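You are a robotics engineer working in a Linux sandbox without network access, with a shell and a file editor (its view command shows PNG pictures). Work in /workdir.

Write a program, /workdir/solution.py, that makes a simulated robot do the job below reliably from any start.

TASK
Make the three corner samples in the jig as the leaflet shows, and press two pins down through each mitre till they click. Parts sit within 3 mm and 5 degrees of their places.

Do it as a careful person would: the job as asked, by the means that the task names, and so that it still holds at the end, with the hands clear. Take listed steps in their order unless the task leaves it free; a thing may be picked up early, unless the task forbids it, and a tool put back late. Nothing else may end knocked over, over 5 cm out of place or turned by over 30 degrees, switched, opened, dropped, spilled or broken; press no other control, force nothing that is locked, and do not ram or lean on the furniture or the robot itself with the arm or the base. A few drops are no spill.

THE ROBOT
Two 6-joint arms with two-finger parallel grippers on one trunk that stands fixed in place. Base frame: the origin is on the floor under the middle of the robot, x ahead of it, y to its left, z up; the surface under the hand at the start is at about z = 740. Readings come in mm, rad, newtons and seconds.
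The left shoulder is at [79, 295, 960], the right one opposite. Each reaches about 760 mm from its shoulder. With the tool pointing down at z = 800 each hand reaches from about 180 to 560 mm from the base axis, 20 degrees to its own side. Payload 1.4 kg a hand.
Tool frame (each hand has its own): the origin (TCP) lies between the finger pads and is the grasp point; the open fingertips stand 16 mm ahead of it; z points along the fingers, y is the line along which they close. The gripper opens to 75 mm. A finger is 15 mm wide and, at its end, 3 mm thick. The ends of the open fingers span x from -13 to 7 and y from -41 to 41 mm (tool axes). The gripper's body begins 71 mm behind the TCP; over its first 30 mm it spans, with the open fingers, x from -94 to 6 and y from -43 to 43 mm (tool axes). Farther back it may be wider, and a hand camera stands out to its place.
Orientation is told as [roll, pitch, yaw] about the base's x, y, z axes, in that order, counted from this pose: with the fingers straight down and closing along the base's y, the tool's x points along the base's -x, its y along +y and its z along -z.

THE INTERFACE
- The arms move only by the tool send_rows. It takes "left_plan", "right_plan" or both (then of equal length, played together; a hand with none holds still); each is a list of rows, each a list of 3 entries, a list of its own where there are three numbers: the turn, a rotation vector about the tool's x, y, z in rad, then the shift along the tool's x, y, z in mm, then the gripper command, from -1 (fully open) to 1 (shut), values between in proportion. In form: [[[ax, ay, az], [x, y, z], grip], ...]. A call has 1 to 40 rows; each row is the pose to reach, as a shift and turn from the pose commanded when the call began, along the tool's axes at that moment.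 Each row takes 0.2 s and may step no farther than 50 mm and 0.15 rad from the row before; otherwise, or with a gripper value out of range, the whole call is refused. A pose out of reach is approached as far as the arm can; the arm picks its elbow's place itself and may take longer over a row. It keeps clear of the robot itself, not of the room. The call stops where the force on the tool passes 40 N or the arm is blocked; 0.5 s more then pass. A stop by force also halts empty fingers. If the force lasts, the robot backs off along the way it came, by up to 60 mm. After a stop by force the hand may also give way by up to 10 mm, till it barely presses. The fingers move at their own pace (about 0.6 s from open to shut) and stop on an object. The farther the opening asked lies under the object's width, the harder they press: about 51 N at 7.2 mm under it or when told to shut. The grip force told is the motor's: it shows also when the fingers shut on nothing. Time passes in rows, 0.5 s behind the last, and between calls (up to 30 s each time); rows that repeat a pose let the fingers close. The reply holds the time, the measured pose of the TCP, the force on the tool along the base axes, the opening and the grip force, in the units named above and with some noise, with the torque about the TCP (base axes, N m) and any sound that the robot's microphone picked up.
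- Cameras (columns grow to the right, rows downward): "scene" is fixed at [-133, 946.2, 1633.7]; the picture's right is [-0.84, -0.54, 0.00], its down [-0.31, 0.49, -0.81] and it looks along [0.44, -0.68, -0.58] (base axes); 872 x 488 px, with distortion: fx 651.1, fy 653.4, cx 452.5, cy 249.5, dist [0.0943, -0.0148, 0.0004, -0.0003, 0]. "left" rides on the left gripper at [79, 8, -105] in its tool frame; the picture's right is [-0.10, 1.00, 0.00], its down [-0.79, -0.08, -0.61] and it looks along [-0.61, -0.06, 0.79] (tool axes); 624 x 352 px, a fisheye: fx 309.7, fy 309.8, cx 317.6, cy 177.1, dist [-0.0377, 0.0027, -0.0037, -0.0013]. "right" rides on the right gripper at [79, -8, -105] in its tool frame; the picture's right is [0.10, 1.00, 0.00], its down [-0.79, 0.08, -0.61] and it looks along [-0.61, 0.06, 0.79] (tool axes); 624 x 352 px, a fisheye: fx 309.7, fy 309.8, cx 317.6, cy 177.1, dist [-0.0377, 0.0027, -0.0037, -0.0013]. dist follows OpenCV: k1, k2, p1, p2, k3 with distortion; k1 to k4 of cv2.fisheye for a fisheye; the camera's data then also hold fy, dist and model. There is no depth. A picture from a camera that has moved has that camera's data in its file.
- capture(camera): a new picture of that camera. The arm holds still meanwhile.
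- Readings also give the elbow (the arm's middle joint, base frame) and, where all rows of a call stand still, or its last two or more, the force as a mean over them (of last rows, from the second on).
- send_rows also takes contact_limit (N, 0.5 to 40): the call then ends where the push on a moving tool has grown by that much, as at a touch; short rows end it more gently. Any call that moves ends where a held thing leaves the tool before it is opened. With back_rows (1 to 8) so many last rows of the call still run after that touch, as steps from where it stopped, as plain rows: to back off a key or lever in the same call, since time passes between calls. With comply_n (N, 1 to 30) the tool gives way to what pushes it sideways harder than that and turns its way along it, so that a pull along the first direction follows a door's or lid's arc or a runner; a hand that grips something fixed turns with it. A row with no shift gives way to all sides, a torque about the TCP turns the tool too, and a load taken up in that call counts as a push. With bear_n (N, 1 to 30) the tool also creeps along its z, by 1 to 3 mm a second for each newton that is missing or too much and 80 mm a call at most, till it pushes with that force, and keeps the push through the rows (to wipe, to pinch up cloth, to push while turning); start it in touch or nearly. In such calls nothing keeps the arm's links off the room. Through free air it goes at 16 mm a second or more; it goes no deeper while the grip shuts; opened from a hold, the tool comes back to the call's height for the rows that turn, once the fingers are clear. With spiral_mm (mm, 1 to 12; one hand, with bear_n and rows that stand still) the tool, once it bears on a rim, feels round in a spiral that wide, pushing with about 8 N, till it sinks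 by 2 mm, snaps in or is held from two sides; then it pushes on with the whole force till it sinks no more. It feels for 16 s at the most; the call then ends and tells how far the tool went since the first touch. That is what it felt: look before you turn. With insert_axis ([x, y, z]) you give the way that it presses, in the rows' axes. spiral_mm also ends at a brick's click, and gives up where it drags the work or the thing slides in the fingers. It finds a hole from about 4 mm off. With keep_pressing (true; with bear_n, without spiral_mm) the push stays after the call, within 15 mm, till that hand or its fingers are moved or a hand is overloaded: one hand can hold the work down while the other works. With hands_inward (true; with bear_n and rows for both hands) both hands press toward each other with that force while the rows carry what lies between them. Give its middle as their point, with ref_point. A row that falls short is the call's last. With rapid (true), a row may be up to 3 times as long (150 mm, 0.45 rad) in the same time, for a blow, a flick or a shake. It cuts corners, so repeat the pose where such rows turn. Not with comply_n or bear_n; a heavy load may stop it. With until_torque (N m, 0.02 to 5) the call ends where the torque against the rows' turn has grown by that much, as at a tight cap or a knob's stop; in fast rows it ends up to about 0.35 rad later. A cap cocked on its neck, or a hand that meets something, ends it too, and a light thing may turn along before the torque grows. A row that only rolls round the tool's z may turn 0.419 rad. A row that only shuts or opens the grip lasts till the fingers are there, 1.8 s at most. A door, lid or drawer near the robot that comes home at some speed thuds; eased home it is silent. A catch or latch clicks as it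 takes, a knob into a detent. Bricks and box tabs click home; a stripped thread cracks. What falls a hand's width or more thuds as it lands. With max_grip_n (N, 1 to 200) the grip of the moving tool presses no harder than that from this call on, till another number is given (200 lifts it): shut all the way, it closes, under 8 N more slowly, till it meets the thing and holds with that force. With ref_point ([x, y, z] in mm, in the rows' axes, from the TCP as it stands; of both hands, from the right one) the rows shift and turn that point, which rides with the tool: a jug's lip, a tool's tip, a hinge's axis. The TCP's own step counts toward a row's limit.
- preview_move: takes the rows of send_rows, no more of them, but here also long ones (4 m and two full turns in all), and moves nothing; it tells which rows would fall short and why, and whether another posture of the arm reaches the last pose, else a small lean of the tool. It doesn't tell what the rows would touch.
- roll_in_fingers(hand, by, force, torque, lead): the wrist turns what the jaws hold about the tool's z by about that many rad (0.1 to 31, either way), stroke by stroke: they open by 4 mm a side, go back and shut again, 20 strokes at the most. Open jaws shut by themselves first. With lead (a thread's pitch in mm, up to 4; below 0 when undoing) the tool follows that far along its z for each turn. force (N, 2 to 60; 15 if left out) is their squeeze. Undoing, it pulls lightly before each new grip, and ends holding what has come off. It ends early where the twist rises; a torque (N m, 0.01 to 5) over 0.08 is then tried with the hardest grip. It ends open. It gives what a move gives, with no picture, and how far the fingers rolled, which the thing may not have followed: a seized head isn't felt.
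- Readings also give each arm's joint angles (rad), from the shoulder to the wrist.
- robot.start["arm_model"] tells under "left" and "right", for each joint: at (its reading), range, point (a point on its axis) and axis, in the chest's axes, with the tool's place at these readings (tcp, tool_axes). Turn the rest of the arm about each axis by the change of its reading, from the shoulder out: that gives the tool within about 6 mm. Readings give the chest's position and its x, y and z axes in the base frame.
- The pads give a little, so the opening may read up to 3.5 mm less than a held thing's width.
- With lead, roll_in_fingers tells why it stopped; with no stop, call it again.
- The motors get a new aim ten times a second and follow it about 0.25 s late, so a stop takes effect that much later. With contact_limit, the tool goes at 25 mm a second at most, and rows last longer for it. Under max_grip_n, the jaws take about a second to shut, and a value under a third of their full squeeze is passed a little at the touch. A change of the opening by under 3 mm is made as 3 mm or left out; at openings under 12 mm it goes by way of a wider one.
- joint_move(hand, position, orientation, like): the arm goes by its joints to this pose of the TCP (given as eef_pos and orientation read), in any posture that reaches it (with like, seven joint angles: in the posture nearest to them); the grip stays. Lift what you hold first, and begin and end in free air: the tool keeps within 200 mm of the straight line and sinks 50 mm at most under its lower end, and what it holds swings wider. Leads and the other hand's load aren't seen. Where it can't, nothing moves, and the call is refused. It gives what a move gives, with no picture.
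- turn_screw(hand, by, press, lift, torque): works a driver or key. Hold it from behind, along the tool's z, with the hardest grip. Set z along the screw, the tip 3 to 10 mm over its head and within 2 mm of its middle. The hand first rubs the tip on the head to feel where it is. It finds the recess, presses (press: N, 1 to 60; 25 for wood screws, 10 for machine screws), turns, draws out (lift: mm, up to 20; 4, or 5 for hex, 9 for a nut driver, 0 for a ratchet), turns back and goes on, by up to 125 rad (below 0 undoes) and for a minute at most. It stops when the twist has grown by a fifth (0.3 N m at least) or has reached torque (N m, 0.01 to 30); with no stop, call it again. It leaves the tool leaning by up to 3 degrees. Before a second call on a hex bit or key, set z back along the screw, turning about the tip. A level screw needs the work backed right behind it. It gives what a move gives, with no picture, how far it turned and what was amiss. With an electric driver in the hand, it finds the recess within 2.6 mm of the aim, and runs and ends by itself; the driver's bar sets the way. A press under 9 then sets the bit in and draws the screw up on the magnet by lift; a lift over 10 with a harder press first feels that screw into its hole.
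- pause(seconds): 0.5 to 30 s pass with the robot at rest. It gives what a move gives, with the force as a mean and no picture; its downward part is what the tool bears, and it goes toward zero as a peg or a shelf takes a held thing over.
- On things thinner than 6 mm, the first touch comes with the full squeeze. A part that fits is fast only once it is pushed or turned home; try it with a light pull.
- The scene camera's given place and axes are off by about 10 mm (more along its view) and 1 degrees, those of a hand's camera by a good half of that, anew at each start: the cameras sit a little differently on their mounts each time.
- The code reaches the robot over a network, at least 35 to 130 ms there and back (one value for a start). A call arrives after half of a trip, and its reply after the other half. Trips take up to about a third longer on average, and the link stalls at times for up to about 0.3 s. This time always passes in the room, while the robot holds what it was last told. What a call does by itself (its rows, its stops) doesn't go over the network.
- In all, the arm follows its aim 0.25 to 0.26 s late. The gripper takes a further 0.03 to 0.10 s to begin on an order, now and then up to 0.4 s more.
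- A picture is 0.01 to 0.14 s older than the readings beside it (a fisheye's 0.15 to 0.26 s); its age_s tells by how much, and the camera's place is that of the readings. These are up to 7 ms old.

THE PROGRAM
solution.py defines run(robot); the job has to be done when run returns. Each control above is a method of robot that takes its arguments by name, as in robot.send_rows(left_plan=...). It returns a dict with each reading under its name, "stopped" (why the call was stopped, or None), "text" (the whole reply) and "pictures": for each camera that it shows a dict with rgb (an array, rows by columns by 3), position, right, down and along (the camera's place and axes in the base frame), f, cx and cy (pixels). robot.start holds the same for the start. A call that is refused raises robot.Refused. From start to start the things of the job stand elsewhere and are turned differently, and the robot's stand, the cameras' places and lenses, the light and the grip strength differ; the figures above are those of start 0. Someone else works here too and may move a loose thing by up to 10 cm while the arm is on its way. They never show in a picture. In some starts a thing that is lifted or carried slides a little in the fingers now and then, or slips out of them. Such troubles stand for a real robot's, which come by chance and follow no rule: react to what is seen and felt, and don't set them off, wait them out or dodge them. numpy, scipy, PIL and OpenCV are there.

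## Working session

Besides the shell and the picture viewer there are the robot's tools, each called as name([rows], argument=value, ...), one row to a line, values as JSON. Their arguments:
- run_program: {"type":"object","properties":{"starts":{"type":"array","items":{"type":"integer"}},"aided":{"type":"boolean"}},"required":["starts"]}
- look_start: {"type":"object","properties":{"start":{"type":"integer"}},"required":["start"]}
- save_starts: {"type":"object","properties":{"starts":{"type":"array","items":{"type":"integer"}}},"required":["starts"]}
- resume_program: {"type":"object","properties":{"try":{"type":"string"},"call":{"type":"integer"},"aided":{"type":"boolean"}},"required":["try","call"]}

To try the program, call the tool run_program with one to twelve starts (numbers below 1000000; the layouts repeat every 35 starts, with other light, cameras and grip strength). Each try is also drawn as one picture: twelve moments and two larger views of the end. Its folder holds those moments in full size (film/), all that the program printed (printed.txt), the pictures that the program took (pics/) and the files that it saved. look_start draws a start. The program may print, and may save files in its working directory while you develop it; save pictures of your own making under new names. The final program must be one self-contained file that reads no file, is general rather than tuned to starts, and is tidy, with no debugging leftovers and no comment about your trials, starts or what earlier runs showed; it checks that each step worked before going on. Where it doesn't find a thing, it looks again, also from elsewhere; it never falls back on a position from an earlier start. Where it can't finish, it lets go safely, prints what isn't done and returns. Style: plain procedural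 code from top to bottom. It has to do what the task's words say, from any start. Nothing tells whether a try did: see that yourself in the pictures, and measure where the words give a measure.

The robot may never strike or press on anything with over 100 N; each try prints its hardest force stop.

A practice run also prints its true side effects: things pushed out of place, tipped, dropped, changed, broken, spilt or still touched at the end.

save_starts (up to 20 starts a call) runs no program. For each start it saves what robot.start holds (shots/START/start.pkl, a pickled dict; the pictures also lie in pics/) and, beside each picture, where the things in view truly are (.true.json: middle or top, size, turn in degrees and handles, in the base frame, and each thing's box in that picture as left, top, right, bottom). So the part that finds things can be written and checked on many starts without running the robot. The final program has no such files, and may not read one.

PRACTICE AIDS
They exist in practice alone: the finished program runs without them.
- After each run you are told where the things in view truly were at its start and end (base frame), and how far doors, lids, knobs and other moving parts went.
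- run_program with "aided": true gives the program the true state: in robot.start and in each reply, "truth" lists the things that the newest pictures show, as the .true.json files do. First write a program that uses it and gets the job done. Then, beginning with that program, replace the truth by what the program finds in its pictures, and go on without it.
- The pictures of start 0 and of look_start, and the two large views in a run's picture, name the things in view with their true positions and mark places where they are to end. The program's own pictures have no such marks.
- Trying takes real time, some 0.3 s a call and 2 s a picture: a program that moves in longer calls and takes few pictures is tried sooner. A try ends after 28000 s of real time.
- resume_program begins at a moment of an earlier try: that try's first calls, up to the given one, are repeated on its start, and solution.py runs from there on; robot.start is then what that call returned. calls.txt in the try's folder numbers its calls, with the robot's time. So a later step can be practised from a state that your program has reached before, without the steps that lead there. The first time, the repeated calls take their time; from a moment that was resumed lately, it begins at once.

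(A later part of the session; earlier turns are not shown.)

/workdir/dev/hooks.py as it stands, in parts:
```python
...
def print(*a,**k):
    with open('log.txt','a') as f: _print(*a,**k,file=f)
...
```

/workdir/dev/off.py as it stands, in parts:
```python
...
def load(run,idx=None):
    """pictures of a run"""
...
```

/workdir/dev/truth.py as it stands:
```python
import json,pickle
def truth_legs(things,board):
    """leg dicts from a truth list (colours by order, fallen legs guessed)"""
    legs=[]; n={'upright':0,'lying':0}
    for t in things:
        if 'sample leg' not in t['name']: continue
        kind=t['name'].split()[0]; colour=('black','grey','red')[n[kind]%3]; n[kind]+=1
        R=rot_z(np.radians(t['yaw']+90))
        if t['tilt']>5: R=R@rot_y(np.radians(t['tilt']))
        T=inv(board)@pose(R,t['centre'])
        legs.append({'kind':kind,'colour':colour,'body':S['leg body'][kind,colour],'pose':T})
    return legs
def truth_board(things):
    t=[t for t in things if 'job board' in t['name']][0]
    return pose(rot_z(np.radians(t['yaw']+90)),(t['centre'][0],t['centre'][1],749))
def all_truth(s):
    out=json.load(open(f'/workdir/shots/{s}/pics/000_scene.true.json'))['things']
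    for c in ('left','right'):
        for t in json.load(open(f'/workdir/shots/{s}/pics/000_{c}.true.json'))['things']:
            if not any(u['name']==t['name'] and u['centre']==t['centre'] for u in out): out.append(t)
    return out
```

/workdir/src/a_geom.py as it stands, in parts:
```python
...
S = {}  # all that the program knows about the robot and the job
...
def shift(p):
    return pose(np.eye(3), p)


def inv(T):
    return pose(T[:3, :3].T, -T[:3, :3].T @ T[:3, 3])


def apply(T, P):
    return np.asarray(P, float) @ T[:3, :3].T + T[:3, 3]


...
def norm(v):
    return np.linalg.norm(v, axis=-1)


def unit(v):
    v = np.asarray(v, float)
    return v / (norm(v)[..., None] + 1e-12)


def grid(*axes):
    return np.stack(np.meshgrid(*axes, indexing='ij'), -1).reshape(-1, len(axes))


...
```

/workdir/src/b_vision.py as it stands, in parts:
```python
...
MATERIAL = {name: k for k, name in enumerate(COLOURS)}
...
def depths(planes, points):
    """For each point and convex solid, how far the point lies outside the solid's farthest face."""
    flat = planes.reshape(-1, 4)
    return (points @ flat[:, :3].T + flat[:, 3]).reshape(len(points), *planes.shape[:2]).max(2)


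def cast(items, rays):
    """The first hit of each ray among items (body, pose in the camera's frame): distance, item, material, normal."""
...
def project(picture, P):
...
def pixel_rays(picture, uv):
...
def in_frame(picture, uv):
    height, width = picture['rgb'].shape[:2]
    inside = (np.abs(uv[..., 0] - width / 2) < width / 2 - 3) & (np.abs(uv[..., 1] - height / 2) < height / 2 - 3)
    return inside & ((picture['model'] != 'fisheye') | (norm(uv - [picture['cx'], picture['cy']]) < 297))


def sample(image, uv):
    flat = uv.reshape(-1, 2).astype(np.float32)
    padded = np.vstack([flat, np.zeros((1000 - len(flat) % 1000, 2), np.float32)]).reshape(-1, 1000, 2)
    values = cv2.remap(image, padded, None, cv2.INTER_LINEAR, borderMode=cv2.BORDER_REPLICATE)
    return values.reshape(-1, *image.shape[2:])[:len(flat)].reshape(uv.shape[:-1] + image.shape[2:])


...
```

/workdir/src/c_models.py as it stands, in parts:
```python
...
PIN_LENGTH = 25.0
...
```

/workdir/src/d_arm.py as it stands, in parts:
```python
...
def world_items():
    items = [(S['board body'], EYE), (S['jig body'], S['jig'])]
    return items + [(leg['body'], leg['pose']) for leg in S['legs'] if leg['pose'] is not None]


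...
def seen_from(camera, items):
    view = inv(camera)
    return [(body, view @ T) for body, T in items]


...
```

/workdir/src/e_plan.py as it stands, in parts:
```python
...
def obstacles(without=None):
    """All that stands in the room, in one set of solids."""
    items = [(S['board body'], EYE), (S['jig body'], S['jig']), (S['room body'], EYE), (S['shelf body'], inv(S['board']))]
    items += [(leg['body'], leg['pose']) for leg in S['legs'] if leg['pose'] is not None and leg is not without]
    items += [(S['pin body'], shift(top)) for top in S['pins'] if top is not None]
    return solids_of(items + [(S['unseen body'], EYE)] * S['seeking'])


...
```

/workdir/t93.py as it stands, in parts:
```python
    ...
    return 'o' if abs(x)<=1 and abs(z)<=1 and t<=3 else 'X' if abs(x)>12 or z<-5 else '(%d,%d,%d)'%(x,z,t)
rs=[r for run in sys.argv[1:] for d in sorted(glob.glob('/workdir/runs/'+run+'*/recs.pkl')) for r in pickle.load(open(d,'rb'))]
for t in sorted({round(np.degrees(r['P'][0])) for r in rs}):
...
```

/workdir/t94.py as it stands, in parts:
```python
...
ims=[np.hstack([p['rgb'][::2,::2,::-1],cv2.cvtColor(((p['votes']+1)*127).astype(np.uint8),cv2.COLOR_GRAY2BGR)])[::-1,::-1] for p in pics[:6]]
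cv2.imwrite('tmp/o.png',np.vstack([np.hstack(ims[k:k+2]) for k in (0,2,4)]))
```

run_program(starts=[215,227,242,233,234,238,240,210,217,214], aided=true)

```text
start 215: the program ran to its end; ended at 374 s after 179 calls; force stops 0; side effects: none; picture: runs/039_start215/film.png
truly, at the start (base frame, mm): upright sample leg middle [391.0, 330.0, 799.0], turned -85.0 degrees; lying sample leg middle [287.0, -26.0, 764.0], turned 120.0 degrees; upright sample leg middle [267.0, 296.0, 799.0], turned 176.0 degrees; lying sample leg middle [280.0, 125.0, 764.0], turned 142.0 degrees; upright sample leg middle [330.0, 487.0, 799.0], turned -54.0 degrees; lying sample leg middle [297.0, -124.0, 764.0], turned -6.0 degrees; corner sample job board middle [430.0, 68.0, 757.0], turned -90.0 degrees; pinning jig middle [490.0, 68.0, 798.0], turned -90.0 degrees; keepsake button middle [283.0, 588.0, 750.0], turned -90.0 degrees; peg holder middle [283.0, 648.0, 744.0], turned -90.0 degrees; keepsake plate middle [283.0, 688.0, 750.0], turned -90.0 degrees
truly, at the end (base frame, mm): upright sample leg middle [391.0, 330.0, 799.0], turned -84.0 degrees; lying sample leg middle [287.0, -26.0, 764.0], turned 120.0 degrees; upright sample leg middle [267.0, 296.0, 799.0], turned 176.0 degrees; lying sample leg middle [280.0, 125.0, 764.0], turned 142.0 degrees; upright sample leg middle [330.0, 487.0, 799.0], turned -54.0 degrees; lying sample leg middle [297.0, -124.0, 764.0], turned -6.0 degrees; corner pin middle [370.0, 88.0, 761.0], turned -90.0 degrees; corner pin middle [449.0, -4.0, 762.0], turned -110.0 degrees; corner pin middle [391.0, -17.0, 750.0], turned 16.0 degrees; corner sample job board middle [430.0, 68.0, 757.0], turned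 -90.0 degrees; pinning jig middle [490.0, 68.0, 798.0], turned -90.0 degrees

start 227: the program ran to its end; ended at 368 s after 187 calls; force stops 0; side effects: none; picture: runs/039_start227/film.png
truly, at the start (base frame, mm): upright sample leg middle [390.0, 322.0, 799.0], turned -43.0 degrees; lying sample leg middle [342.0, -425.0, 764.0], turned -24.0 degrees; upright sample leg middle [462.0, 257.0, 799.0], turned -32.0 degrees; lying sample leg middle [300.0, 8.0, 764.0], turned 96.0 degrees; upright sample leg middle [406.0, 190.0, 799.0], turned 36.0 degrees; lying sample leg middle [329.0, -137.0, 764.0], turned 76.0 degrees; corner sample job board middle [430.0, -32.0, 757.0], turned -90.0 degrees; pinning jig middle [490.0, -32.0, 798.0], turned -90.0 degrees; keepsake button middle [283.0, 488.0, 750.0], turned -90.0 degrees
truly, at the end (base frame, mm): upright sample leg middle [390.0, 322.0, 799.0], turned -43.0 degrees; lying sample leg middle [342.0, -425.0, 764.0], turned -24.0 degrees; upright sample leg middle [462.0, 257.0, 799.0], turned -32.0 degrees; lying sample leg middle [300.0, 8.0, 764.0], turned 96.0 degrees; lying sample leg middle [329.0, -137.0, 764.0], turned 76.0 degrees; corner pin middle [420.0, 113.0, 750.0], turned -16.0 degrees; corner pin middle [370.0, 28.0, 761.0], turned -90.0 degrees; corner pin middle [411.0, -19.0, 750.0], turned -165.0 degrees; corner pin middle [370.0, -52.0, 761.0], turned -90.0 degrees; corner pin middle [397.0, -111.0, 750.0], turned -74.0 degrees; corner pin middle [396.0, -123.0, 750.0], turned -39.0 degrees; pinning jig middle [490.0, -32.0, 798.0], turned -90.0 degrees; corner sample job board middle [430.0, -32.0, 757.0], turned -90.0 degrees; keepsake button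 middle [283.0, 488.0, 750.0], turned -90.0 degrees; peg holder middle [283.0, 548.0, 744.0], turned -90.0 degrees; leaflet middle [738.0, -16.0, 873.0], turned -93.0 degrees

start 242: the program ran to its end; ended at 366 s after 169 calls; force stops 0; side effects: none; picture: runs/039_start242/film.png
truly, at the start (base frame, mm): upright sample leg middle [252.0, 400.0, 799.0], turned 12.0 degrees; lying sample leg middle [338.0, -343.0, 764.0], turned 79.0 degrees; upright sample leg middle [492.0, 439.0, 799.0], turned 144.0 degrees; lying sample leg middle [408.0, -352.0, 764.0], turned 77.0 degrees; upright sample leg middle [472.0, 278.0, 799.0], turned 110.0 degrees; lying sample leg middle [226.0, -343.0, 764.0], turned -94.0 degrees; pinning jig middle [440.0, 18.0, 798.0], turned -90.0 degrees; corner sample job board middle [380.0, 18.0, 757.0], turned -90.0 degrees
truly, at the end (base frame, mm): upright sample leg middle [252.0, 400.0, 799.0], turned 13.0 degrees; lying sample leg middle [338.0, -343.0, 764.0], turned 79.0 degrees; upright sample leg middle [492.0, 439.0, 799.0], turned 144.0 degrees; lying sample leg middle [408.0, -352.0, 764.0], turned 77.0 degrees; upright sample leg middle [472.0, 278.0, 799.0], turned 110.0 degrees; lying sample leg middle [226.0, -343.0, 764.0], turned -94.0 degrees; corner pin middle [320.0, 118.0, 761.0], turned -90.0 degrees; corner pin middle [388.0, 156.0, 750.0], turned -166.0 degrees; corner pin middle [320.0, 38.0, 761.0], turned -90.0 degrees; corner pin middle [391.0, 41.0, 756.0], turned -10.0 degrees; corner pin middle [340.0, -70.0, 756.0], turned -122.0 degrees; corner sample job board middle [380.0, 18.0, 757.0], turned -90.0 degrees; pinning jig middle [440.0, 18.0, 798.0], turned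 -90.0 degrees; leaflet middle [702.0, 16.0, 873.0], turned -97.0 degrees

start 233: the program ran to its end; ended at 345 s after 165 calls; force stops 0; side effects: none; picture: runs/039_start233/film.png
truly, at the start (base frame, mm): upright sample leg middle [307.0, 207.0, 799.0], turned -158.0 degrees; lying sample leg middle [505.0, -513.0, 764.0], turned 83.0 degrees; upright sample leg middle [518.0, 245.0, 799.0], turned -72.0 degrees; lying sample leg middle [254.0, -320.0, 764.0], turned -90.0 degrees; upright sample leg middle [194.0, 127.0, 790.0], turned -171.0 degrees; lying sample leg middle [340.0, -523.0, 764.0], turned -179.0 degrees; pinning jig middle [440.0, -132.0, 798.0], turned -90.0 degrees; corner sample job board middle [380.0, -132.0, 757.0], turned -90.0 degrees; keepsake button middle [233.0, 388.0, 750.0], turned -90.0 degrees; leaflet middle [707.0, -182.0, 873.0], turned -101.0 degrees
truly, at the end (base frame, mm): upright sample leg middle [307.0, 207.0, 799.0], turned -158.0 degrees; lying sample leg middle [505.0, -513.0, 764.0], turned 83.0 degrees; upright sample leg middle [518.0, 245.0, 799.0], turned -72.0 degrees; lying sample leg middle [254.0, -320.0, 764.0], turned -90.0 degrees; upright sample leg middle [194.0, 127.0, 790.0], turned -171.0 degrees; lying sample leg middle [340.0, -523.0, 764.0], turned -179.0 degrees; corner pin middle [320.0, -32.0, 761.0], turned -90.0 degrees; corner pin middle [386.0, -28.0, 750.0], turned -16.0 degrees; corner pin middle [360.0, -92.0, 750.0], turned -139.0 degrees; corner pin middle [320.0, -152.0, 761.0], turned -90.0 degrees; corner pin middle [411.0, -196.0, 762.0], turned -162.0 degrees; pinning jig middle [440.0, -132.0, 798.0], turned -90.0 degrees; corner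 sample job board middle [380.0, -132.0, 757.0], turned -90.0 degrees; leaflet middle [707.0, -182.0, 873.0], turned -101.0 degrees

start 234: the program ran to its end; ended at 315 s after 168 calls; force stops 0; side effects: none; picture: runs/039_start234/film.png
truly, at the start (base frame, mm): upright sample leg middle [563.0, 279.0, 799.0], turned 112.0 degrees; lying sample leg middle [501.0, -286.0, 764.0], turned -124.0 degrees; upright sample leg middle [446.0, 231.0, 799.0], turned -160.0 degrees; lying sample leg middle [287.0, -192.0, 764.0], turned -158.0 degrees; upright sample leg middle [342.0, 382.0, 799.0], turned -47.0 degrees; lying sample leg middle [269.0, -299.0, 764.0], turned -61.0 degrees; corner sample job board middle [430.0, -32.0, 757.0], turned -90.0 degrees; pinning jig middle [490.0, -32.0, 798.0], turned -90.0 degrees; keepsake button middle [283.0, 488.0, 750.0], turned -90.0 degrees
truly, at the end (base frame, mm): upright sample leg middle [563.0, 279.0, 799.0], turned 113.0 degrees; lying sample leg middle [501.0, -286.0, 764.0], turned -124.0 degrees; upright sample leg middle [446.0, 231.0, 799.0], turned -159.0 degrees; lying sample leg middle [287.0, -192.0, 764.0], turned -158.0 degrees; upright sample leg middle [342.0, 382.0, 799.0], turned -47.0 degrees; lying sample leg middle [269.0, -299.0, 764.0], turned -61.0 degrees; corner pin middle [370.0, 68.0, 761.0], turned -90.0 degrees; corner pin middle [370.0, 28.0, 761.0], turned -90.0 degrees; corner pin middle [409.0, 11.0, 750.0], turned -3.0 degrees; corner pin middle [401.0, -16.0, 750.0], turned -137.0 degrees; corner pin middle [415.0, -101.0, 750.0], turned -105.0 degrees; pinning jig middle [490.0, -32.0, 798.0], turned -90.0 degrees; corner sample job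 board middle [430.0, -32.0, 757.0], turned -90.0 degrees; leaflet middle [738.0, -152.0, 873.0], turned -85.0 degrees; keepsake button middle [283.0, 488.0, 750.0], turned -90.0 degrees; peg holder middle [283.0, 548.0, 744.0], turned -90.0 degrees

start 238: the program ran to its end; ended at 547 s after 248 calls; force stops 0; side effects: none; picture: runs/039_start238/film.png
truly, at the start (base frame, mm): upright sample leg middle [475.0, 246.0, 799.0], turned -59.0 degrees; lying sample leg middle [319.0, -150.0, 764.0], turned 36.0 degrees; upright sample leg middle [256.0, 178.0, 799.0], turned 93.0 degrees; lying sample leg middle [226.0, -232.0, 764.0], turned -26.0 degrees; upright sample leg middle [539.0, 387.0, 799.0], turned 62.0 degrees; lying sample leg middle [252.0, -37.0, 764.0], turned 108.0 degrees; corner sample job board middle [380.0, 18.0, 757.0], turned -90.0 degrees; pinning jig middle [440.0, 18.0, 798.0], turned -90.0 degrees; keepsake button middle [233.0, 538.0, 750.0], turned -90.0 degrees; leaflet middle [697.0, 120.0, 873.0], turned -79.0 degrees
truly, at the end (base frame, mm): upright sample leg middle [475.0, 246.0, 799.0], turned -59.0 degrees; lying sample leg middle [319.0, -150.0, 764.0], turned 36.0 degrees; upright sample leg middle [256.0, 178.0, 799.0], turned 93.0 degrees; lying sample leg middle [226.0, -232.0, 764.0], turned -26.0 degrees; upright sample leg middle [539.0, 387.0, 799.0], turned 62.0 degrees; lying sample leg middle [252.0, -37.0, 764.0], turned 108.0 degrees; corner pin middle [320.0, 118.0, 761.0], turned -90.0 degrees; corner pin middle [377.0, 134.0, 750.0], turned -76.0 degrees; corner pin middle [365.0, 33.0, 750.0], turned 40.0 degrees; pinning jig middle [440.0, 18.0, 798.0], turned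 -90.0 degrees; leaflet middle [697.0, 120.0, 873.0], turned -79.0 degrees; corner sample job board middle [380.0, 18.0, 757.0], turned -90.0 degrees

start 240: the program ran to its end; ended at 344 s after 177 calls; force stops 0; side effects: none; picture: runs/039_start240/film.png
truly, at the start (base frame, mm): upright sample leg middle [346.0, 56.0, 799.0], turned 43.0 degrees; lying sample leg middle [376.0, -420.0, 764.0], turned -93.0 degrees; upright sample leg middle [462.0, 132.0, 799.0], turned -31.0 degrees; lying sample leg middle [278.0, -318.0, 764.0], turned 6.0 degrees; upright sample leg middle [412.0, 140.0, 799.0], turned 96.0 degrees; lying sample leg middle [303.0, -433.0, 764.0], turned -120.0 degrees; corner sample job board middle [430.0, -132.0, 757.0], turned -90.0 degrees; pinning jig middle [490.0, -132.0, 798.0], turned -90.0 degrees; leaflet middle [717.0, -182.0, 873.0], turned -88.0 degrees; keepsake button middle [283.0, 388.0, 750.0], turned -90.0 degrees
truly, at the end (base frame, mm): upright sample leg middle [346.0, 56.0, 799.0], turned 43.0 degrees; lying sample leg middle [376.0, -420.0, 764.0], turned -93.0 degrees; upright sample leg middle [462.0, 132.0, 799.0], turned -31.0 degrees; lying sample leg middle [278.0, -318.0, 764.0], turned 6.0 degrees; upright sample leg middle [412.0, 140.0, 799.0], turned 96.0 degrees; lying sample leg middle [303.0, -433.0, 764.0], turned -120.0 degrees; corner pin middle [370.0, -32.0, 761.0], turned -90.0 degrees; pinning jig middle [490.0, -132.0, 798.0], turned -90.0 degrees; corner sample job board middle [430.0, -132.0, 757.0], turned -90.0 degrees; leaflet middle [717.0, -182.0, 873.0], turned -88.0 degrees

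start 210: the program ran to its end; ended at 345 s after 165 calls; force stops 0; side effects: none; picture: runs/039_start210/film.png
truly, at the start (base frame, mm): upright sample leg middle [331.0, 398.0, 799.0], turned -60.0 degrees; lying sample leg middle [460.0, -174.0, 764.0], turned 11.0 degrees; upright sample leg middle [381.0, 197.0, 799.0], turned -26.0 degrees; lying sample leg middle [555.0, -337.0, 764.0], turned 21.0 degrees; upright sample leg middle [633.0, 330.0, 799.0], turned -51.0 degrees; lying sample leg middle [343.0, -95.0, 764.0], turned -7.0 degrees; corner sample job board middle [480.0, 68.0, 757.0], turned -90.0 degrees; pinning jig middle [540.0, 68.0, 798.0], turned -90.0 degrees
truly, at the end (base frame, mm): upright sample leg middle [331.0, 398.0, 799.0], turned -60.0 degrees; lying sample leg middle [460.0, -174.0, 764.0], turned 11.0 degrees; upright sample leg middle [381.0, 197.0, 799.0], turned -26.0 degrees; upright sample leg middle [633.0, 330.0, 799.0], turned -51.0 degrees; lying sample leg middle [343.0, -95.0, 764.0], turned -7.0 degrees; corner pin middle [416.0, -22.0, 762.0], turned 75.0 degrees; pinning jig middle [540.0, 68.0, 798.0], turned -90.0 degrees; corner sample job board middle [480.0, 68.0, 757.0], turned -90.0 degrees; keepsake button middle [333.0, 588.0, 750.0], turned -90.0 degrees; leaflet middle [805.0, 74.0, 873.0], turned -85.0 degrees; peg holder middle [333.0, 648.0, 744.0], turned -90.0 degrees; keepsake plate middle [333.0, 688.0, 750.0], turned -90.0 degrees

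start 217: the program ran to its end; ended at 392 s after 185 calls; force stops 0; side effects: none; picture: runs/039_start217/film.png
truly, at the start (base frame, mm): upright sample leg middle [397.0, 283.0, 799.0], turned -172.0 degrees; lying sample leg middle [628.0, -58.0, 764.0], turned 101.0 degrees; upright sample leg middle [615.0, 188.0, 799.0], turned 90.0 degrees; lying sample leg middle [350.0, -57.0, 764.0], turned 138.0 degrees; upright sample leg middle [638.0, 142.0, 799.0], turned 116.0 degrees; lying sample leg middle [345.0, -266.0, 764.0], turned 104.0 degrees; corner sample job board middle [480.0, 18.0, 757.0], turned -90.0 degrees; pinning jig middle [540.0, 18.0, 798.0], turned -90.0 degrees; keepsake button middle [333.0, 538.0, 750.0], turned -90.0 degrees
truly, at the end (base frame, mm): upright sample leg middle [397.0, 283.0, 799.0], turned -172.0 degrees; lying sample leg middle [628.0, -58.0, 764.0], turned 101.0 degrees; upright sample leg middle [615.0, 188.0, 799.0], turned 90.0 degrees; lying sample leg middle [350.0, -57.0, 764.0], turned 138.0 degrees; upright sample leg middle [638.0, 142.0, 799.0], turned 116.0 degrees; lying sample leg middle [345.0, -266.0, 764.0], turned 104.0 degrees; corner pin middle [420.0, 118.0, 761.0], turned -90.0 degrees; corner pin middle [513.0, 171.0, 762.0], turned -162.0 degrees; corner sample job board middle [480.0, 18.0, 757.0], turned -90.0 degrees; pinning jig middle [540.0, 18.0, 798.0], turned -90.0 degrees

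start 214: the program ran to its end; ended at 396 s after 186 calls; force stops 0; side effects: none; picture: runs/039_start214/film.png
truly, at the start (base frame, mm): upright sample leg middle [690.0, 340.0, 799.0], turned -32.0 degrees; lying sample leg middle [674.0, -303.0, 764.0], turned 57.0 degrees; upright sample leg middle [432.0, 245.0, 799.0], turned 105.0 degrees; lying sample leg middle [393.0, 125.0, 764.0], turned 49.0 degrees; upright sample leg middle [444.0, 485.0, 799.0], turned 111.0 degrees; lying sample leg middle [681.0, -183.0, 764.0], turned -97.0 degrees; corner sample job board middle [530.0, 68.0, 757.0], turned -90.0 degrees; pinning jig middle [590.0, 68.0, 798.0], turned -90.0 degrees; keepsake button middle [383.0, 588.0, 750.0], turned -90.0 degrees
truly, at the end (base frame, mm): upright sample leg middle [690.0, 340.0, 799.0], turned -32.0 degrees; lying sample leg middle [674.0, -303.0, 764.0], turned 57.0 degrees; upright sample leg middle [432.0, 245.0, 799.0], turned 105.0 degrees; lying sample leg middle [393.0, 125.0, 764.0], turned 49.0 degrees; upright sample leg middle [444.0, 485.0, 799.0], turned 111.0 degrees; lying sample leg middle [681.0, -183.0, 764.0], turned -97.0 degrees; corner pin middle [537.0, 112.0, 750.0], turned 146.0 degrees; corner pin middle [464.0, -1.0, 762.0], turned -59.0 degrees; pinning jig middle [590.0, 68.0, 798.0], turned -90.0 degrees; corner sample job board middle [530.0, 68.0, 757.0], turned -90.0 degrees; leaflet middle [848.0, 95.0, 873.0], turned -89.0 degrees
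```

```bash
cd /workdir; for d in runs/039_*; do echo $d; grep "^drop\|found" $d/log.txt | sed 's/array//g' | cut -c1-200; done | grep -v "found 1 14 missing \[\]"; python - <<'E'
import pickle,glob,numpy as np
exec(open('dev/off.py').read())
for run in sorted(glob.glob('runs/039_*')):
    s=int(run.split('start')[1]); B=inv(truth_board(all_truth(s%35))); seen={}
    for f in sorted(glob.glob(run+'/c0*.pkl'))[14:]:
        d=pickle.load(open(f,'rb'))
        for t in d['truth'] or []:
            if t['name']=='corner pin' and t['tilt']>20:
                p=apply(B,t['centre']); seen.setdefault(tuple((p/4).round()),(p.round(),t['tilt'],int(f[-7:-4])))
    print(s,' '.join('%s t%d@%d'%v for v in seen.values()))
    pickle.dump(list(seen.values()),open(run+'/loose.pkl','wb'))
E
```

```text
runs/039_start210
drop 3 [ 57.55  32.72 132.39] 17 []
drop 0 [ 16.89 143.42 138.28] 24 []
drop 5 [-49.57 -99.22  87.96] 31 [(([ -2., 142.,   1.]), 87), (([-64., -90.,  13.]), 90)]
drop 1 [ 51.25 151.48 134.3 ] 38 [(([-64., -90.,  13.]), 90)]
runs/039_start214
drop 2 [ -9.9   29.57 127.47] 17 []
drop 0 [-21.29 121.86 118.57] 24 [(([-14., 106.,   1.]), 87), (([ 7., 44.,  1.]), 87)]
drop 5 [-18.71 -96.91 120.8 ] 31 [(([-14., 106.,   1.]), 87), (([ 7., 44.,  1.]), 87)]
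drop 4 [-51.49 -61.55  85.6 ] 38 [(([ 7., 44.,  1.]), 87), (([-66., -69.,  13.]), 90)]
runs/039_start215
drop 0 [-24.51 120.04 115.63] 17 []
drop 4 [ 42.45 -78.72 136.62] 24 [(([ 19., -72.,  13.]), 90)]
drop 5 [-34.52 -98.1  105.47] 31 [(([-12., 112.,   1.]), 87), (([ 19., -72.,  13.]), 90), (([-39., -85.,   1.]), 87)]
drop 3 [-54.53 -17.55  81.84] 38 [(([ 19., -72.,  13.]), 90), (([-39., -85.,   1.]), 87)]
runs/039_start217
drop 1 [ 33.71 137.06 138.22] 17 []
drop 5 [-43.3  -98.75  95.5 ] 24 [(([ 33., 153.,  13.]), 87)]
drop 4 [-39.12 -63.81 100.34] 31 [(([ 33., 153.,  13.]), 87)]
drop 3 [-44.86 -13.21  93.66] 38 [(([ 33., 153.,  13.]), 87), (([-28., -80.,   2.]), 85), (([-36., -88.,   1.]), 87)]
runs/039_start227
drop 2 [-25.4   26.61 114.79] 17 [(([-19.,  13.,   1.]), 87)]
drop 5 [-54.73 -99.61  81.59] 24 [(([-19.,  13.,   1.]), 87)]
drop 0 [-10.13 128.16 127.32] 31 [(([-19.,  13.,   1.]), 87), (([-34., -91.,   1.]), 87)]
drop 4 [ -9.97 -69.14 127.43] 38 [(([-10., 145.,   1.]), 87), (([-19.,  13.,   1.]), 87), (([-33., -79.,   1.]), 87), (([-34., -91.,   1.]), 87)]
runs/039_start233
drop 2 [-10.8   29.4  126.86] 17 [(([-20.,  40.,   1.]), 87)]
drop 1 [  9.04 116.77 136.6 ] 24 [(([  6., 103.,   1.]), 87), (([-20.,  40.,   1.]), 87)]
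drop 4 [ 38.44 -77.99 137.46] 31 [(([  6., 103.,   1.]), 87), (([-20.,  40.,   1.]), 87), (([ 31., -64.,  13.]), 87)]
drop 5 [ 54.63 -91.43 133.29] 38 [(([  6., 104.,   1.]), 87), (([-20.,  40.,   1.]), 87), (([ 31., -64.,  13.]), 87)]
runs/039_start234
drop 4 [  1.06 -71.16 133.64] 17 [(([-15., -69.,   1.]), 87)]
drop 5 [ 26.44 -93.54 138.8 ] 24 [(([-15., -69.,   1.]), 87)]
drop 2 [-23.76  26.92 116.33] 31 [(([-21.,  43.,   1.]), 87), (([-15., -69.,   1.]), 87), (([  11., -103.,    1.]), 87)]
drop 3 [-13.4   0.9 125. ] 38 [(([-21.,  43.,   1.]), 87), (([-29.,  16.,   1.]), 87), (([-15., -69.,   1.]), 87)]
runs/039_start238
 found 1 14 missing [('upright', 'grey')]
 found 1 16 missing [('upright', 'grey')]
 found 0.7 18 missing [('upright', 'grey')]
 found 0.5 21 missing [('upright', 'grey')]
 found 0.2 24 missing [('upright', 'grey')]
 found 0 28 missing []
drop 2 [-24.58  26.77 115.57] 31 [(([-15.,  15.,   1.]), 87)]
drop 4 [ 41.58 -78.56 136.81] 38 [(([-15.,  15.,   1.]), 87), (([ 29., -74.,  13.]), 87)]
drop 3 [ 51.9   30.19 134.11] 45 []
drop 1 [ 12.36 119.5  137.46] 52 [(([ -3., 116.,   1.]), 87), (([-15.,  15.,   1.]), 87), (([ 29., -74.,  13.]), 87)]
runs/039_start240
 found 1 14 missing [('upright', 'red')]
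 found 1 16 missing []
drop 4 [ -2.   -70.6  132.17] 19 [(([ -7., -55.,   1.]), 87)]
drop 3 [ 10.73  11.72 137.07] 26 [(([ 0., -2.,  1.]), 87), (([ -7., -55.,   1.]), 87)]
drop 5 [ 28.99 -93.35 138.69] 33 []
drop 2 [ -6.62  30.2  129.57] 40 []
runs/039_start242
drop 3 [  4.09   8.74 134.92] 17 []
drop 1 [ 10.74 118.17 137.07] 24 [(([11., 23.,  7.]), 56)]
drop 4 [ 59.18 -81.78 131.88] 31 [(([  8., 138.,   1.]), 87), (([11., 23.,  7.]), 56)]
drop 5 [-39.34 -98.46 100.1 ] 38 [(([  8., 138.,   1.]), 87), (([11., 23.,  7.]), 56), (([-40., -88.,   7.]), 56)]
210 [ -2. 142.   1.] t87@25 [-64. -90.  13.] t90@32 [ 63. 161.  13.] t87@39
214 [ 7. 44.  1.] t87@18 [-14. 106.   1.] t87@25 [-32. -91.   1.] t87@32 [-66. -69.  13.] t90@39
215 [-12. 112.   1.] t87@18 [ 19. -72.  13.] t90@25 [-39. -85.   1.] t87@32 [-43. -28.   1.] t87@39
217 [ 33. 153.  13.] t87@18 [-36. -88.   1.] t87@25 [-28. -80.   2.] t85@36 [-41.   9.   1.] t87@39
227 [-19.  13.   1.] t87@21 [-34. -91.   1.] t87@25 [-10. 145.   1.] t87@32 [-33. -79.   1.] t87@39
233 [-20.  40.   1.] t87@18 [  6. 103.   1.] t87@25 [ 31. -64.  13.] t87@34 [ 54. -98.  23.] t27@39
234 [-15. -69.   1.] t87@18 [-21.  43.   1.] t87@32 [  11. -103.    1.] t87@33 [-29.  16.   1.] t87@39
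238 [-15.  15.   1.] t87@32 [ 29. -74.  13.] t87@39 [53. 36. 13.] t87@46 [ -3. 116.   1.] t87@53
240 [ -7. -55.   1.] t87@20 [ 0. -2.  1.] t87@27 [ 18. -84.  13.] t90@38
242 [  8. 138.   1.] t87@25 [11. 23.  7.] t56@25 [ 58. -92.  13.] t87@32 [-40. -88.   7.] t56@39
```

```bash
cd /workdir; cat > t98.py <<'E'
exec(open('dev/off.py').read())
ims=[]
for run in sorted(glob.glob('runs/039_*'))[int(sys.argv[1])::2]:
    loose=pickle.load(open(run+'/loose.pkl','rb')); recs=pickle.load(open(run+'/recs.pkl','rb')); n0=recs[-1][2]
    pics=load(os.path.basename(run),range(n0-7,n0+5)); pics=[p for p in pics if p['d']['gap']>70][-8:]
    for c,t,n in loose[:3]:
        row=[]
        for p in pics[::2]:
            P=apply(inv(p['pose']),c); uv=project(p,P); 
            soft=p['soft']; loc=cv2.medianBlur(soft.astype(np.uint8),11).astype(np.float32); d=np.log(soft+10)-np.log(loc+10)
            a=cv2.getRectSubPix(p['rgb'][:,:,::-1].copy(),(60,60),tuple(map(float,uv)))
            ch=norm(d-d.mean(2,keepdims=True)); b=np.dstack([np.clip(-d.mean(2)*600,0,255),np.clip(ch*1800,0,255),np.clip(d.mean(2)*600,0,255)]).astype(np.uint8)
            b=cv2.getRectSubPix(b,(60,60),tuple(map(float,uv))); im=cv2.resize(np.hstack([a,b]),None,fx=2,fy=2,interpolation=cv2.INTER_CUBIC)
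            cv2.putText(im,'%s %d %.0f'%(run[-3:],p['n'],norm(P)),(2,10),0,0.35,(0,255,255),1); row.append(im)
        ims.append(np.hstack(row))
ims=ims[:14]; cv2.imwrite('tmp/o.png',np.hstack([np.vstack(ims[:7]),np.vstack(ims[7:14])]))
E
python t98.py 0
```

```text
(no output)
```

View /workdir/tmp/o.png

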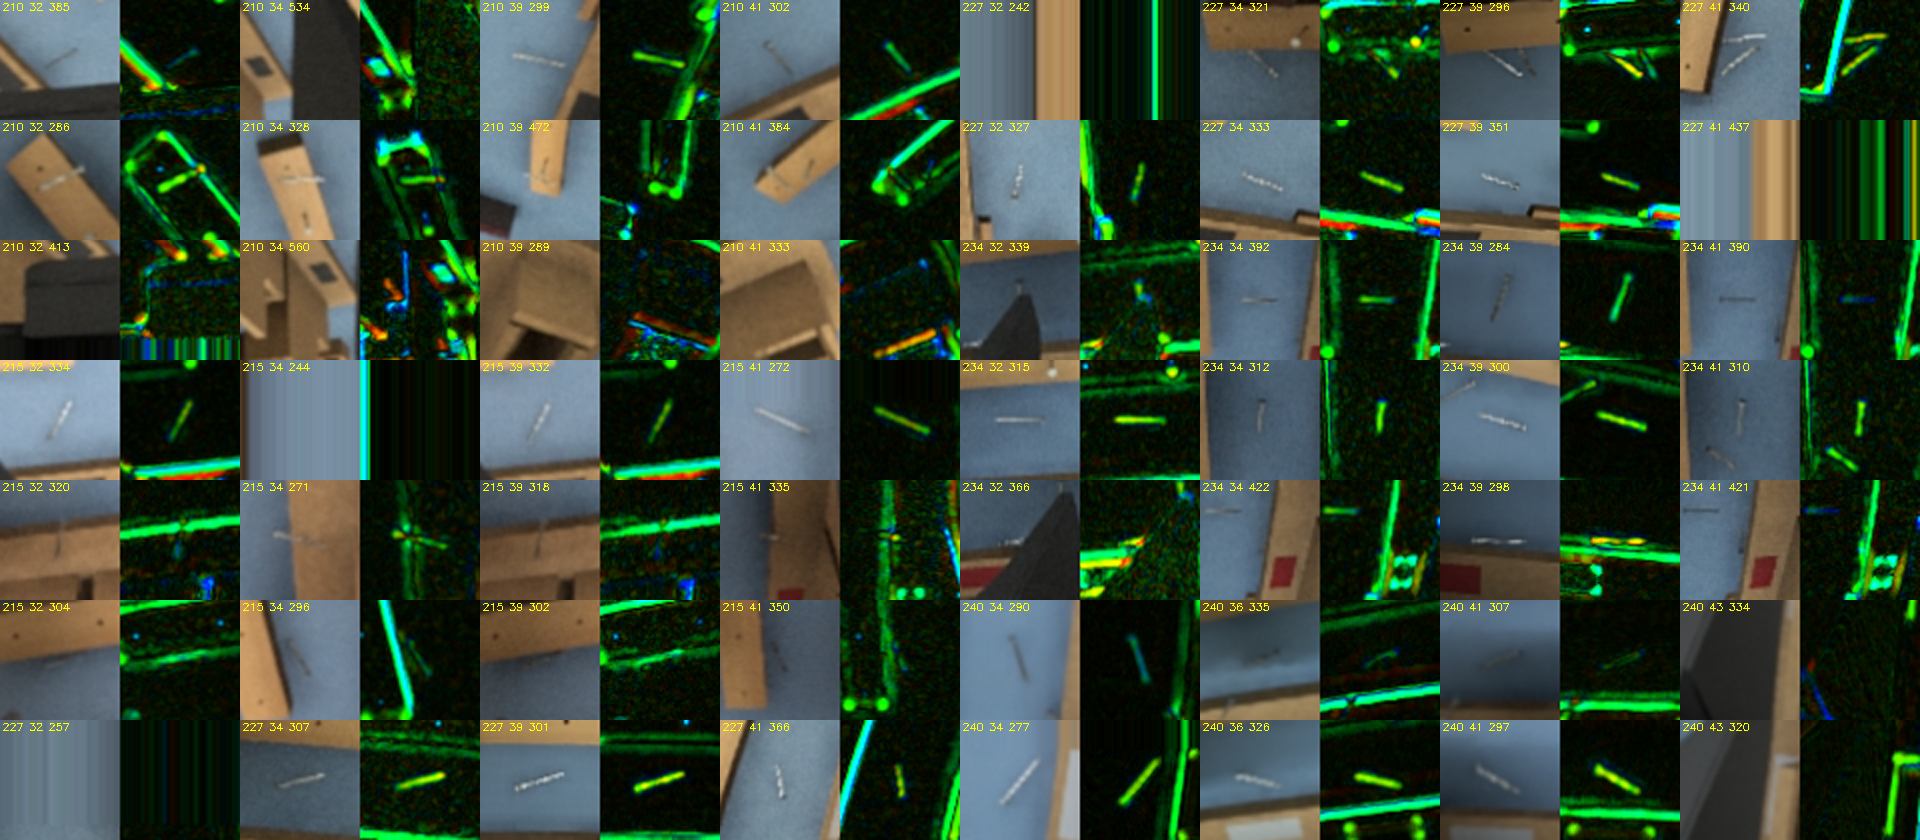

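```bash
cd /workdir; git mv 2>/dev/null; mv src/i_run.py src/j_run.py; cat > src/i_loose.py <<'E'


# ---------------------------------------------------------------- finding a pin that has fallen

def mark_specks(picture):
    """Adds maps to a located picture: where it should show a plain face, how much each pixel stands out there, and how far."""
    uv = grid(np.arange(0, 352, 2.0), np.arange(0, 624, 2.0))[:, ::-1]
    rays, pins = pixel_rays(picture, uv), [(S['pin body'], shift(top)) for top in S['pins'] if top is not None]
    distance, _, material, normal = cast(seen_from(picture['pose'], world_items() + pins) + picture['own'], rays)
    distance = np.minimum(distance, 2000)
    face = ((normal * rays).sum(1) * distance + 1000 * material).reshape(176, 312)
    plain = in_frame(picture, uv) & (material != MATERIAL['hand']) & (material != MATERIAL['unknown'])
    plain = cv2.erode(plain.reshape(176, 312) * 1.0, np.ones((3, 3))) * (cv2.morphologyEx(face, cv2.MORPH_GRADIENT, np.ones((3, 3))) < 0.1)
    plain, distance = [np.kron(a.reshape(176, 312), np.ones((2, 2))) for a in (plain, distance)]
    change = np.log(picture['soft'] + 10) - np.log(cv2.medianBlur(picture['soft'].round().astype(np.uint8), 13) + 10.0)
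    odd = norm(change @ (np.eye(3) - 0.28))
    speck = plain * np.maximum(odd - 2 * np.median(odd[plain > 0]), 0) / 0.05
    picture['specks'] = np.dstack([plain, speck, distance]).astype(np.float32)


def pin_shows(pictures, heads, shanks, blur):
    """How well the pictures show a pin with each of these heads and directions, from 0 to 1."""
    points = heads[:, None] + np.linspace(0.5, PIN_LENGTH - 1.5, 14)[:, None] * shanks[:, None]
    shown, due = np.zeros(len(heads)), np.full(len(heads), 5.0)
    for picture in pictures:
        P = apply(inv(picture['pose']), points)
        plain, speck, distance = np.moveaxis(sample(picture['blurred'][blur], project(picture, P)), -1, 0)
        weight = (norm(P) < distance + 4) * np.minimum(280 / norm(P), 2) ** 2
        shown, due = shown + (weight * speck).sum(1), due + (weight * plain).sum(1)
    return shown / due


def fit_pin(pictures, heads, shanks, reach):
    """Breeds a pin's head and direction from these seeds till the pictures show it best. Gives both and how well."""
    world, random = obstacles(), np.random.default_rng(0)
    for spread in np.geomspace(reach, 0.2, 16):
        ends = np.vstack([heads, heads + PIN_LENGTH * shanks])
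        afloat = np.minimum(np.abs(depths(world['planes'], ends).min(1).reshape(2, -1) - [[2], [0.5]]), 5).sum(0)
        shows = pin_shows(pictures, heads, shanks, int(spread > 1.2))
        order = np.argsort(0.012 * afloat - shows)
        best, parents = (heads[order[0]], shanks[order[0]], shows[order[0]]), np.resize(order[:30], 600)
        steps = random.normal(size=(2, 600, 3)) * spread * (random.random((600, 3)) < 0.7) * (np.arange(600) >= 30)[:, None]
        heads, shanks = heads[parents] + steps[0], unit(shanks[parents] + steps[1] / 15)
    return best


def seek_pin(pictures, passed):
    """The likeliest pin in the pictures, away from the places that were passed over: its head, direction and how well it shows."""
    seeds, random = [], np.random.default_rng(0)
    for picture in pictures:
        mark_specks(picture)
        plain, speck, distance = np.moveaxis(picture['specks'], -1, 0)
        picture['blurred'] = [np.dstack([plain, np.tanh(speck), distance]),
                              np.dstack([gaussian_filter(plain, 1.5), gaussian_filter(np.tanh(speck), 1.5) * 1.8, distance])]
        v, u = np.unravel_index(np.argsort(-(gaussian_filter(np.tanh(speck), 2) * plain).ravel())[:3000:12], plain.shape)
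        seeds.append(apply(picture['pose'], pixel_rays(picture, np.c_[u, v]) * (distance[v, u, None] - 1.5)))
    seeds = np.repeat(np.vstack(seeds), 10, 0)
    shanks = unit(random.normal(size=seeds.shape) * [1, 1, 0])
    heads = seeds - shanks * random.uniform(5, 20, (len(seeds), 1))
    shows, fits = pin_shows(pictures, heads, shanks, 1), []
    for place in passed:
        shows[norm(seeds - place) < 20] = 0
    for _ in range(6):
        near = norm(seeds - seeds[shows.argmax()]) < 25
        fits.append(fit_pin(pictures, heads[near], shanks[near], 4))
        shows[near] = 0
    return fits
E
cat > t99.py <<'E'
exec(open('dev/off.py').read())
for run in sorted(glob.glob('runs/039_*'))[int(sys.argv[1])::2]:
    loose=pickle.load(open(run+'/loose.pkl','rb')); recs=pickle.load(open(run+'/recs.pkl','rb'))
    for k,at,n0,pins in recs[int(sys.argv[2]):]:
        pics=load(os.path.basename(run),range(n0+1,n0+5)); S['pins']=pins; S['seeking']=False
        for l,(kd,c,T) in zip(S['legs'],pics[0]['d']['legs']): l['pose']=T
        t=time.time(); fits=seek_pin(pics,[]); L=[c for c,tl,n in loose if n<=n0+4]; out=[]
        for h,s,sc in sorted(fits,key=lambda f:-f[2]):
            c=h+12.5*s; e=[norm(c-x) for x in L]
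            out.append('%.2f:%s'%(sc,'OK%.1f/%.0f'%(min(e),np.degrees(np.arcsin(s[2]))) if e and min(e)<6 else str(c.round().astype(int)).replace('  ',' ')))
        miss=[x for x in L if min(norm(h+12.5*s-x) for h,s,_ in fits)>6]
        print(run[-3:],n0,'%.0fs'%(time.time()-t),' '.join(out),'MISS %s'%miss if miss else '')
E
(python t99.py 0 2 > tmp/a.txt & python t99.py 1 2 > tmp/b.txt; wait); cat tmp/a.txt tmp/b.txt | sed 's/array//g'
```

```text
210 31 2s 0.78:OK0.4/-4 0.74:[-129 -174  17] 0.74:[-129 -174  17] 0.74:[-111 -177  17] 0.71:[-73 -28 10] 0.71:[-73 10 10] MISS [([ -2., 142.,   1.])]
210 38 2s 0.84:[133 262 94] 0.77:[63 80 97] 0.72:[ 14 164  9] 0.71:[145 259 80] 0.69:[ 27 105 13] 0.67:[ 26 135 10] MISS [([ -2., 142.,   1.]), ([-64., -90.,  13.]), ([ 63., 161.,  13.])]
215 31 2s 0.80:[69 -1 93] 0.79:[ 68 -150  94] 0.79:[ 13 -152  10] 0.79:[ 13 -152  10] 0.79:[ 14 -76  8] 0.70:[ -23 -304  9] MISS [([-12., 112.,   1.]), ([ 19., -72.,  13.]), ([-39., -85.,   1.])]
215 38 2s 0.83:[ 69 114 94] 0.81:[69 6 94] 0.81:[69 5 94] 0.77:[14 13 8] 0.77:[ 14 101  8] 0.76:[ 14 144  8] MISS [([-12., 112.,   1.]), ([ 19., -72.,  13.]), ([-39., -85.,   1.]), ([-43., -28.,   1.])]
227 31 2s 0.85:[ 60 181 57] 0.74:[ 59 196 11] 0.72:[108 161  5] 0.67:[14 69 8] 0.67:[ 14 -32  8] 0.66:[ 14 -62 10] MISS [([-19.,  13.,   1.]), ([-34., -91.,   1.]), ([-10., 145.,   1.])]
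227 38 2s 0.84:OK0.6/-4 0.79:[44 64 33] 0.75:[-83 -78  1] 0.68:[14 22 8] 0.68:[14 32 9] 0.66:[14 93 10] MISS [([-19.,  13.,   1.]), ([-10., 145.,   1.]), ([-33., -79.,   1.])]
234 31 2s 0.85:OK0.6/-3 0.77:[ 69 -23 93] 0.77:[69 -2 93] 0.73:[ 59 -62 51] 0.70:[-45 -87  1] 0.65:[ 28 -135  13] MISS [([-15., -69.,   1.]), ([  11., -103.,    1.])]
234 38 2s 0.85:OK0.9/-4 0.83:OK1.6/-3 0.77:OK0.7/-5 0.74:[ 12 -163  11] 0.71:OK3.0/-3 0.63:[334 -56 -11] MISS [([-29.,  16.,   1.])]
240 33 2s 0.75:[ 29 114 19] 0.75:[-73 94  9] 0.73:[ 280 -175  -9] 0.72:[ 60 -81 53] 0.72:[ 273 -226  2] 0.71:[13 22 9] MISS [([ -7., -55.,   1.]), ([ 0., -2.,  1.])]
240 40 2s 0.81:[ 68 -25 97] 0.81:[ 68 -23 97] 0.78:[58 50 50] 0.75:[ 43 -62 32] 0.74:OK1.2/-3 0.59:[ 329 -177  -9] MISS [([ -7., -55.,   1.]), ([ 18., -84.,  13.])]
214 31 2s 0.79:[ 69 -118  93] 0.79:[ 69 -118  93] 0.72:[ 137 -281  24] 0.69:[ 14 -12  8] 0.69:[14 54 8] 0.68:[14 91 8] MISS [([ 7., 44.,  1.]), ([-14., 106.,   1.]), ([-32., -91.,   1.])]
214 38 2s 0.78:[-74 14 11] 0.77:[-74 26 11] 0.76:[-74 -91  9] 0.76:[-74 -91  9] 0.74:[-45 -90  4] 0.68:[-73 85  9] MISS [([ 7., 44.,  1.]), ([-14., 106.,   1.]), ([-32., -91.,   1.]), ([-66., -69.,  13.])]
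217 31 2s 0.77:[ 186 -273  2] 0.77:[-26 -81 -3] 0.71:[-205 -218  -8] 0.71:[-205 -218  -8] 0.70:OK2.5/-4 0.65:[ 289 -191 -10] MISS [([-36., -88.,   1.])]
217 38 2s 0.77:[14 8 8] 0.76:[ 14 -36  8] 0.76:[ 18 127 22] 0.75:[ 14 -12  8] 0.75:[ 14 144  8] 0.75:[ 69 -26 94] MISS [([ 33., 153.,  13.]), ([-36., -88.,   1.]), ([-28., -80.,   2.]), ([-41.,   9.,   1.])]
233 31 2s 0.83:[ 70 -198  1] 0.83:[ 70 -198  1] 0.80:[ 269 -140  -1] 0.76:[ 108 -161  7] 0.76:[107 -67  7] 0.74:[14 76 9] MISS [([-20.,  40.,   1.]), ([  6., 103.,   1.]), ([ 31., -64.,  13.])]
233 38 2s 0.85:[ 68 -199  13] 0.85:[ 69 -199  13] 0.76:[ 108 -161  5] 0.75:[14 51 10] 0.74:[14 68 9] 0.74:[ 14 104 10] MISS [([-20.,  40.,   1.]), ([  6., 103.,   1.]), ([ 31., -64.,  13.]), ([ 54., -98.,  23.])]
238 45 2s 0.82:[315 -64  1] 0.81:[ 52 -66 58] 0.76:[-126 -28  16] 0.76:[-126 -28  16] 0.71:[-114 -67  17] 0.68:[ 329 -117  -9] MISS [([-15.,  15.,   1.]), ([ 29., -74.,  13.]), ([53., 36., 13.])]
238 52 2s 0.80:OK0.4/-3 0.78:[ 51 197 10] 0.77:[108 175  4] 0.76:[68 80 94] 0.72:[-129 -19  23] 0.72:[-129 -19  23] MISS [([-15.,  15.,   1.]), ([ 29., -74.,  13.]), ([53., 36., 13.])]
242 31 2s 0.75:[ 285 -116 -11] 0.73:[ 87 -196  9] 0.72:[301  8 -9] 0.72:[301  8 -9] 0.70:[108 19  1] 0.70:[108 20  1] MISS [([  8., 138.,   1.]), ([11., 23.,  7.]), ([ 58., -92.,  13.])]
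242 38 2s 0.76:[14 9 10] 0.75:[ 46 -198  8] 0.74:[ 14 -71  9] 0.70:[108 -61 14] 0.68:[-206 -127  -8] 0.59:[322 -13 -9] MISS [([  8., 138.,   1.]), ([11., 23.,  7.]), ([ 58., -92.,  13.]), ([-40., -88.,   7.])]
```

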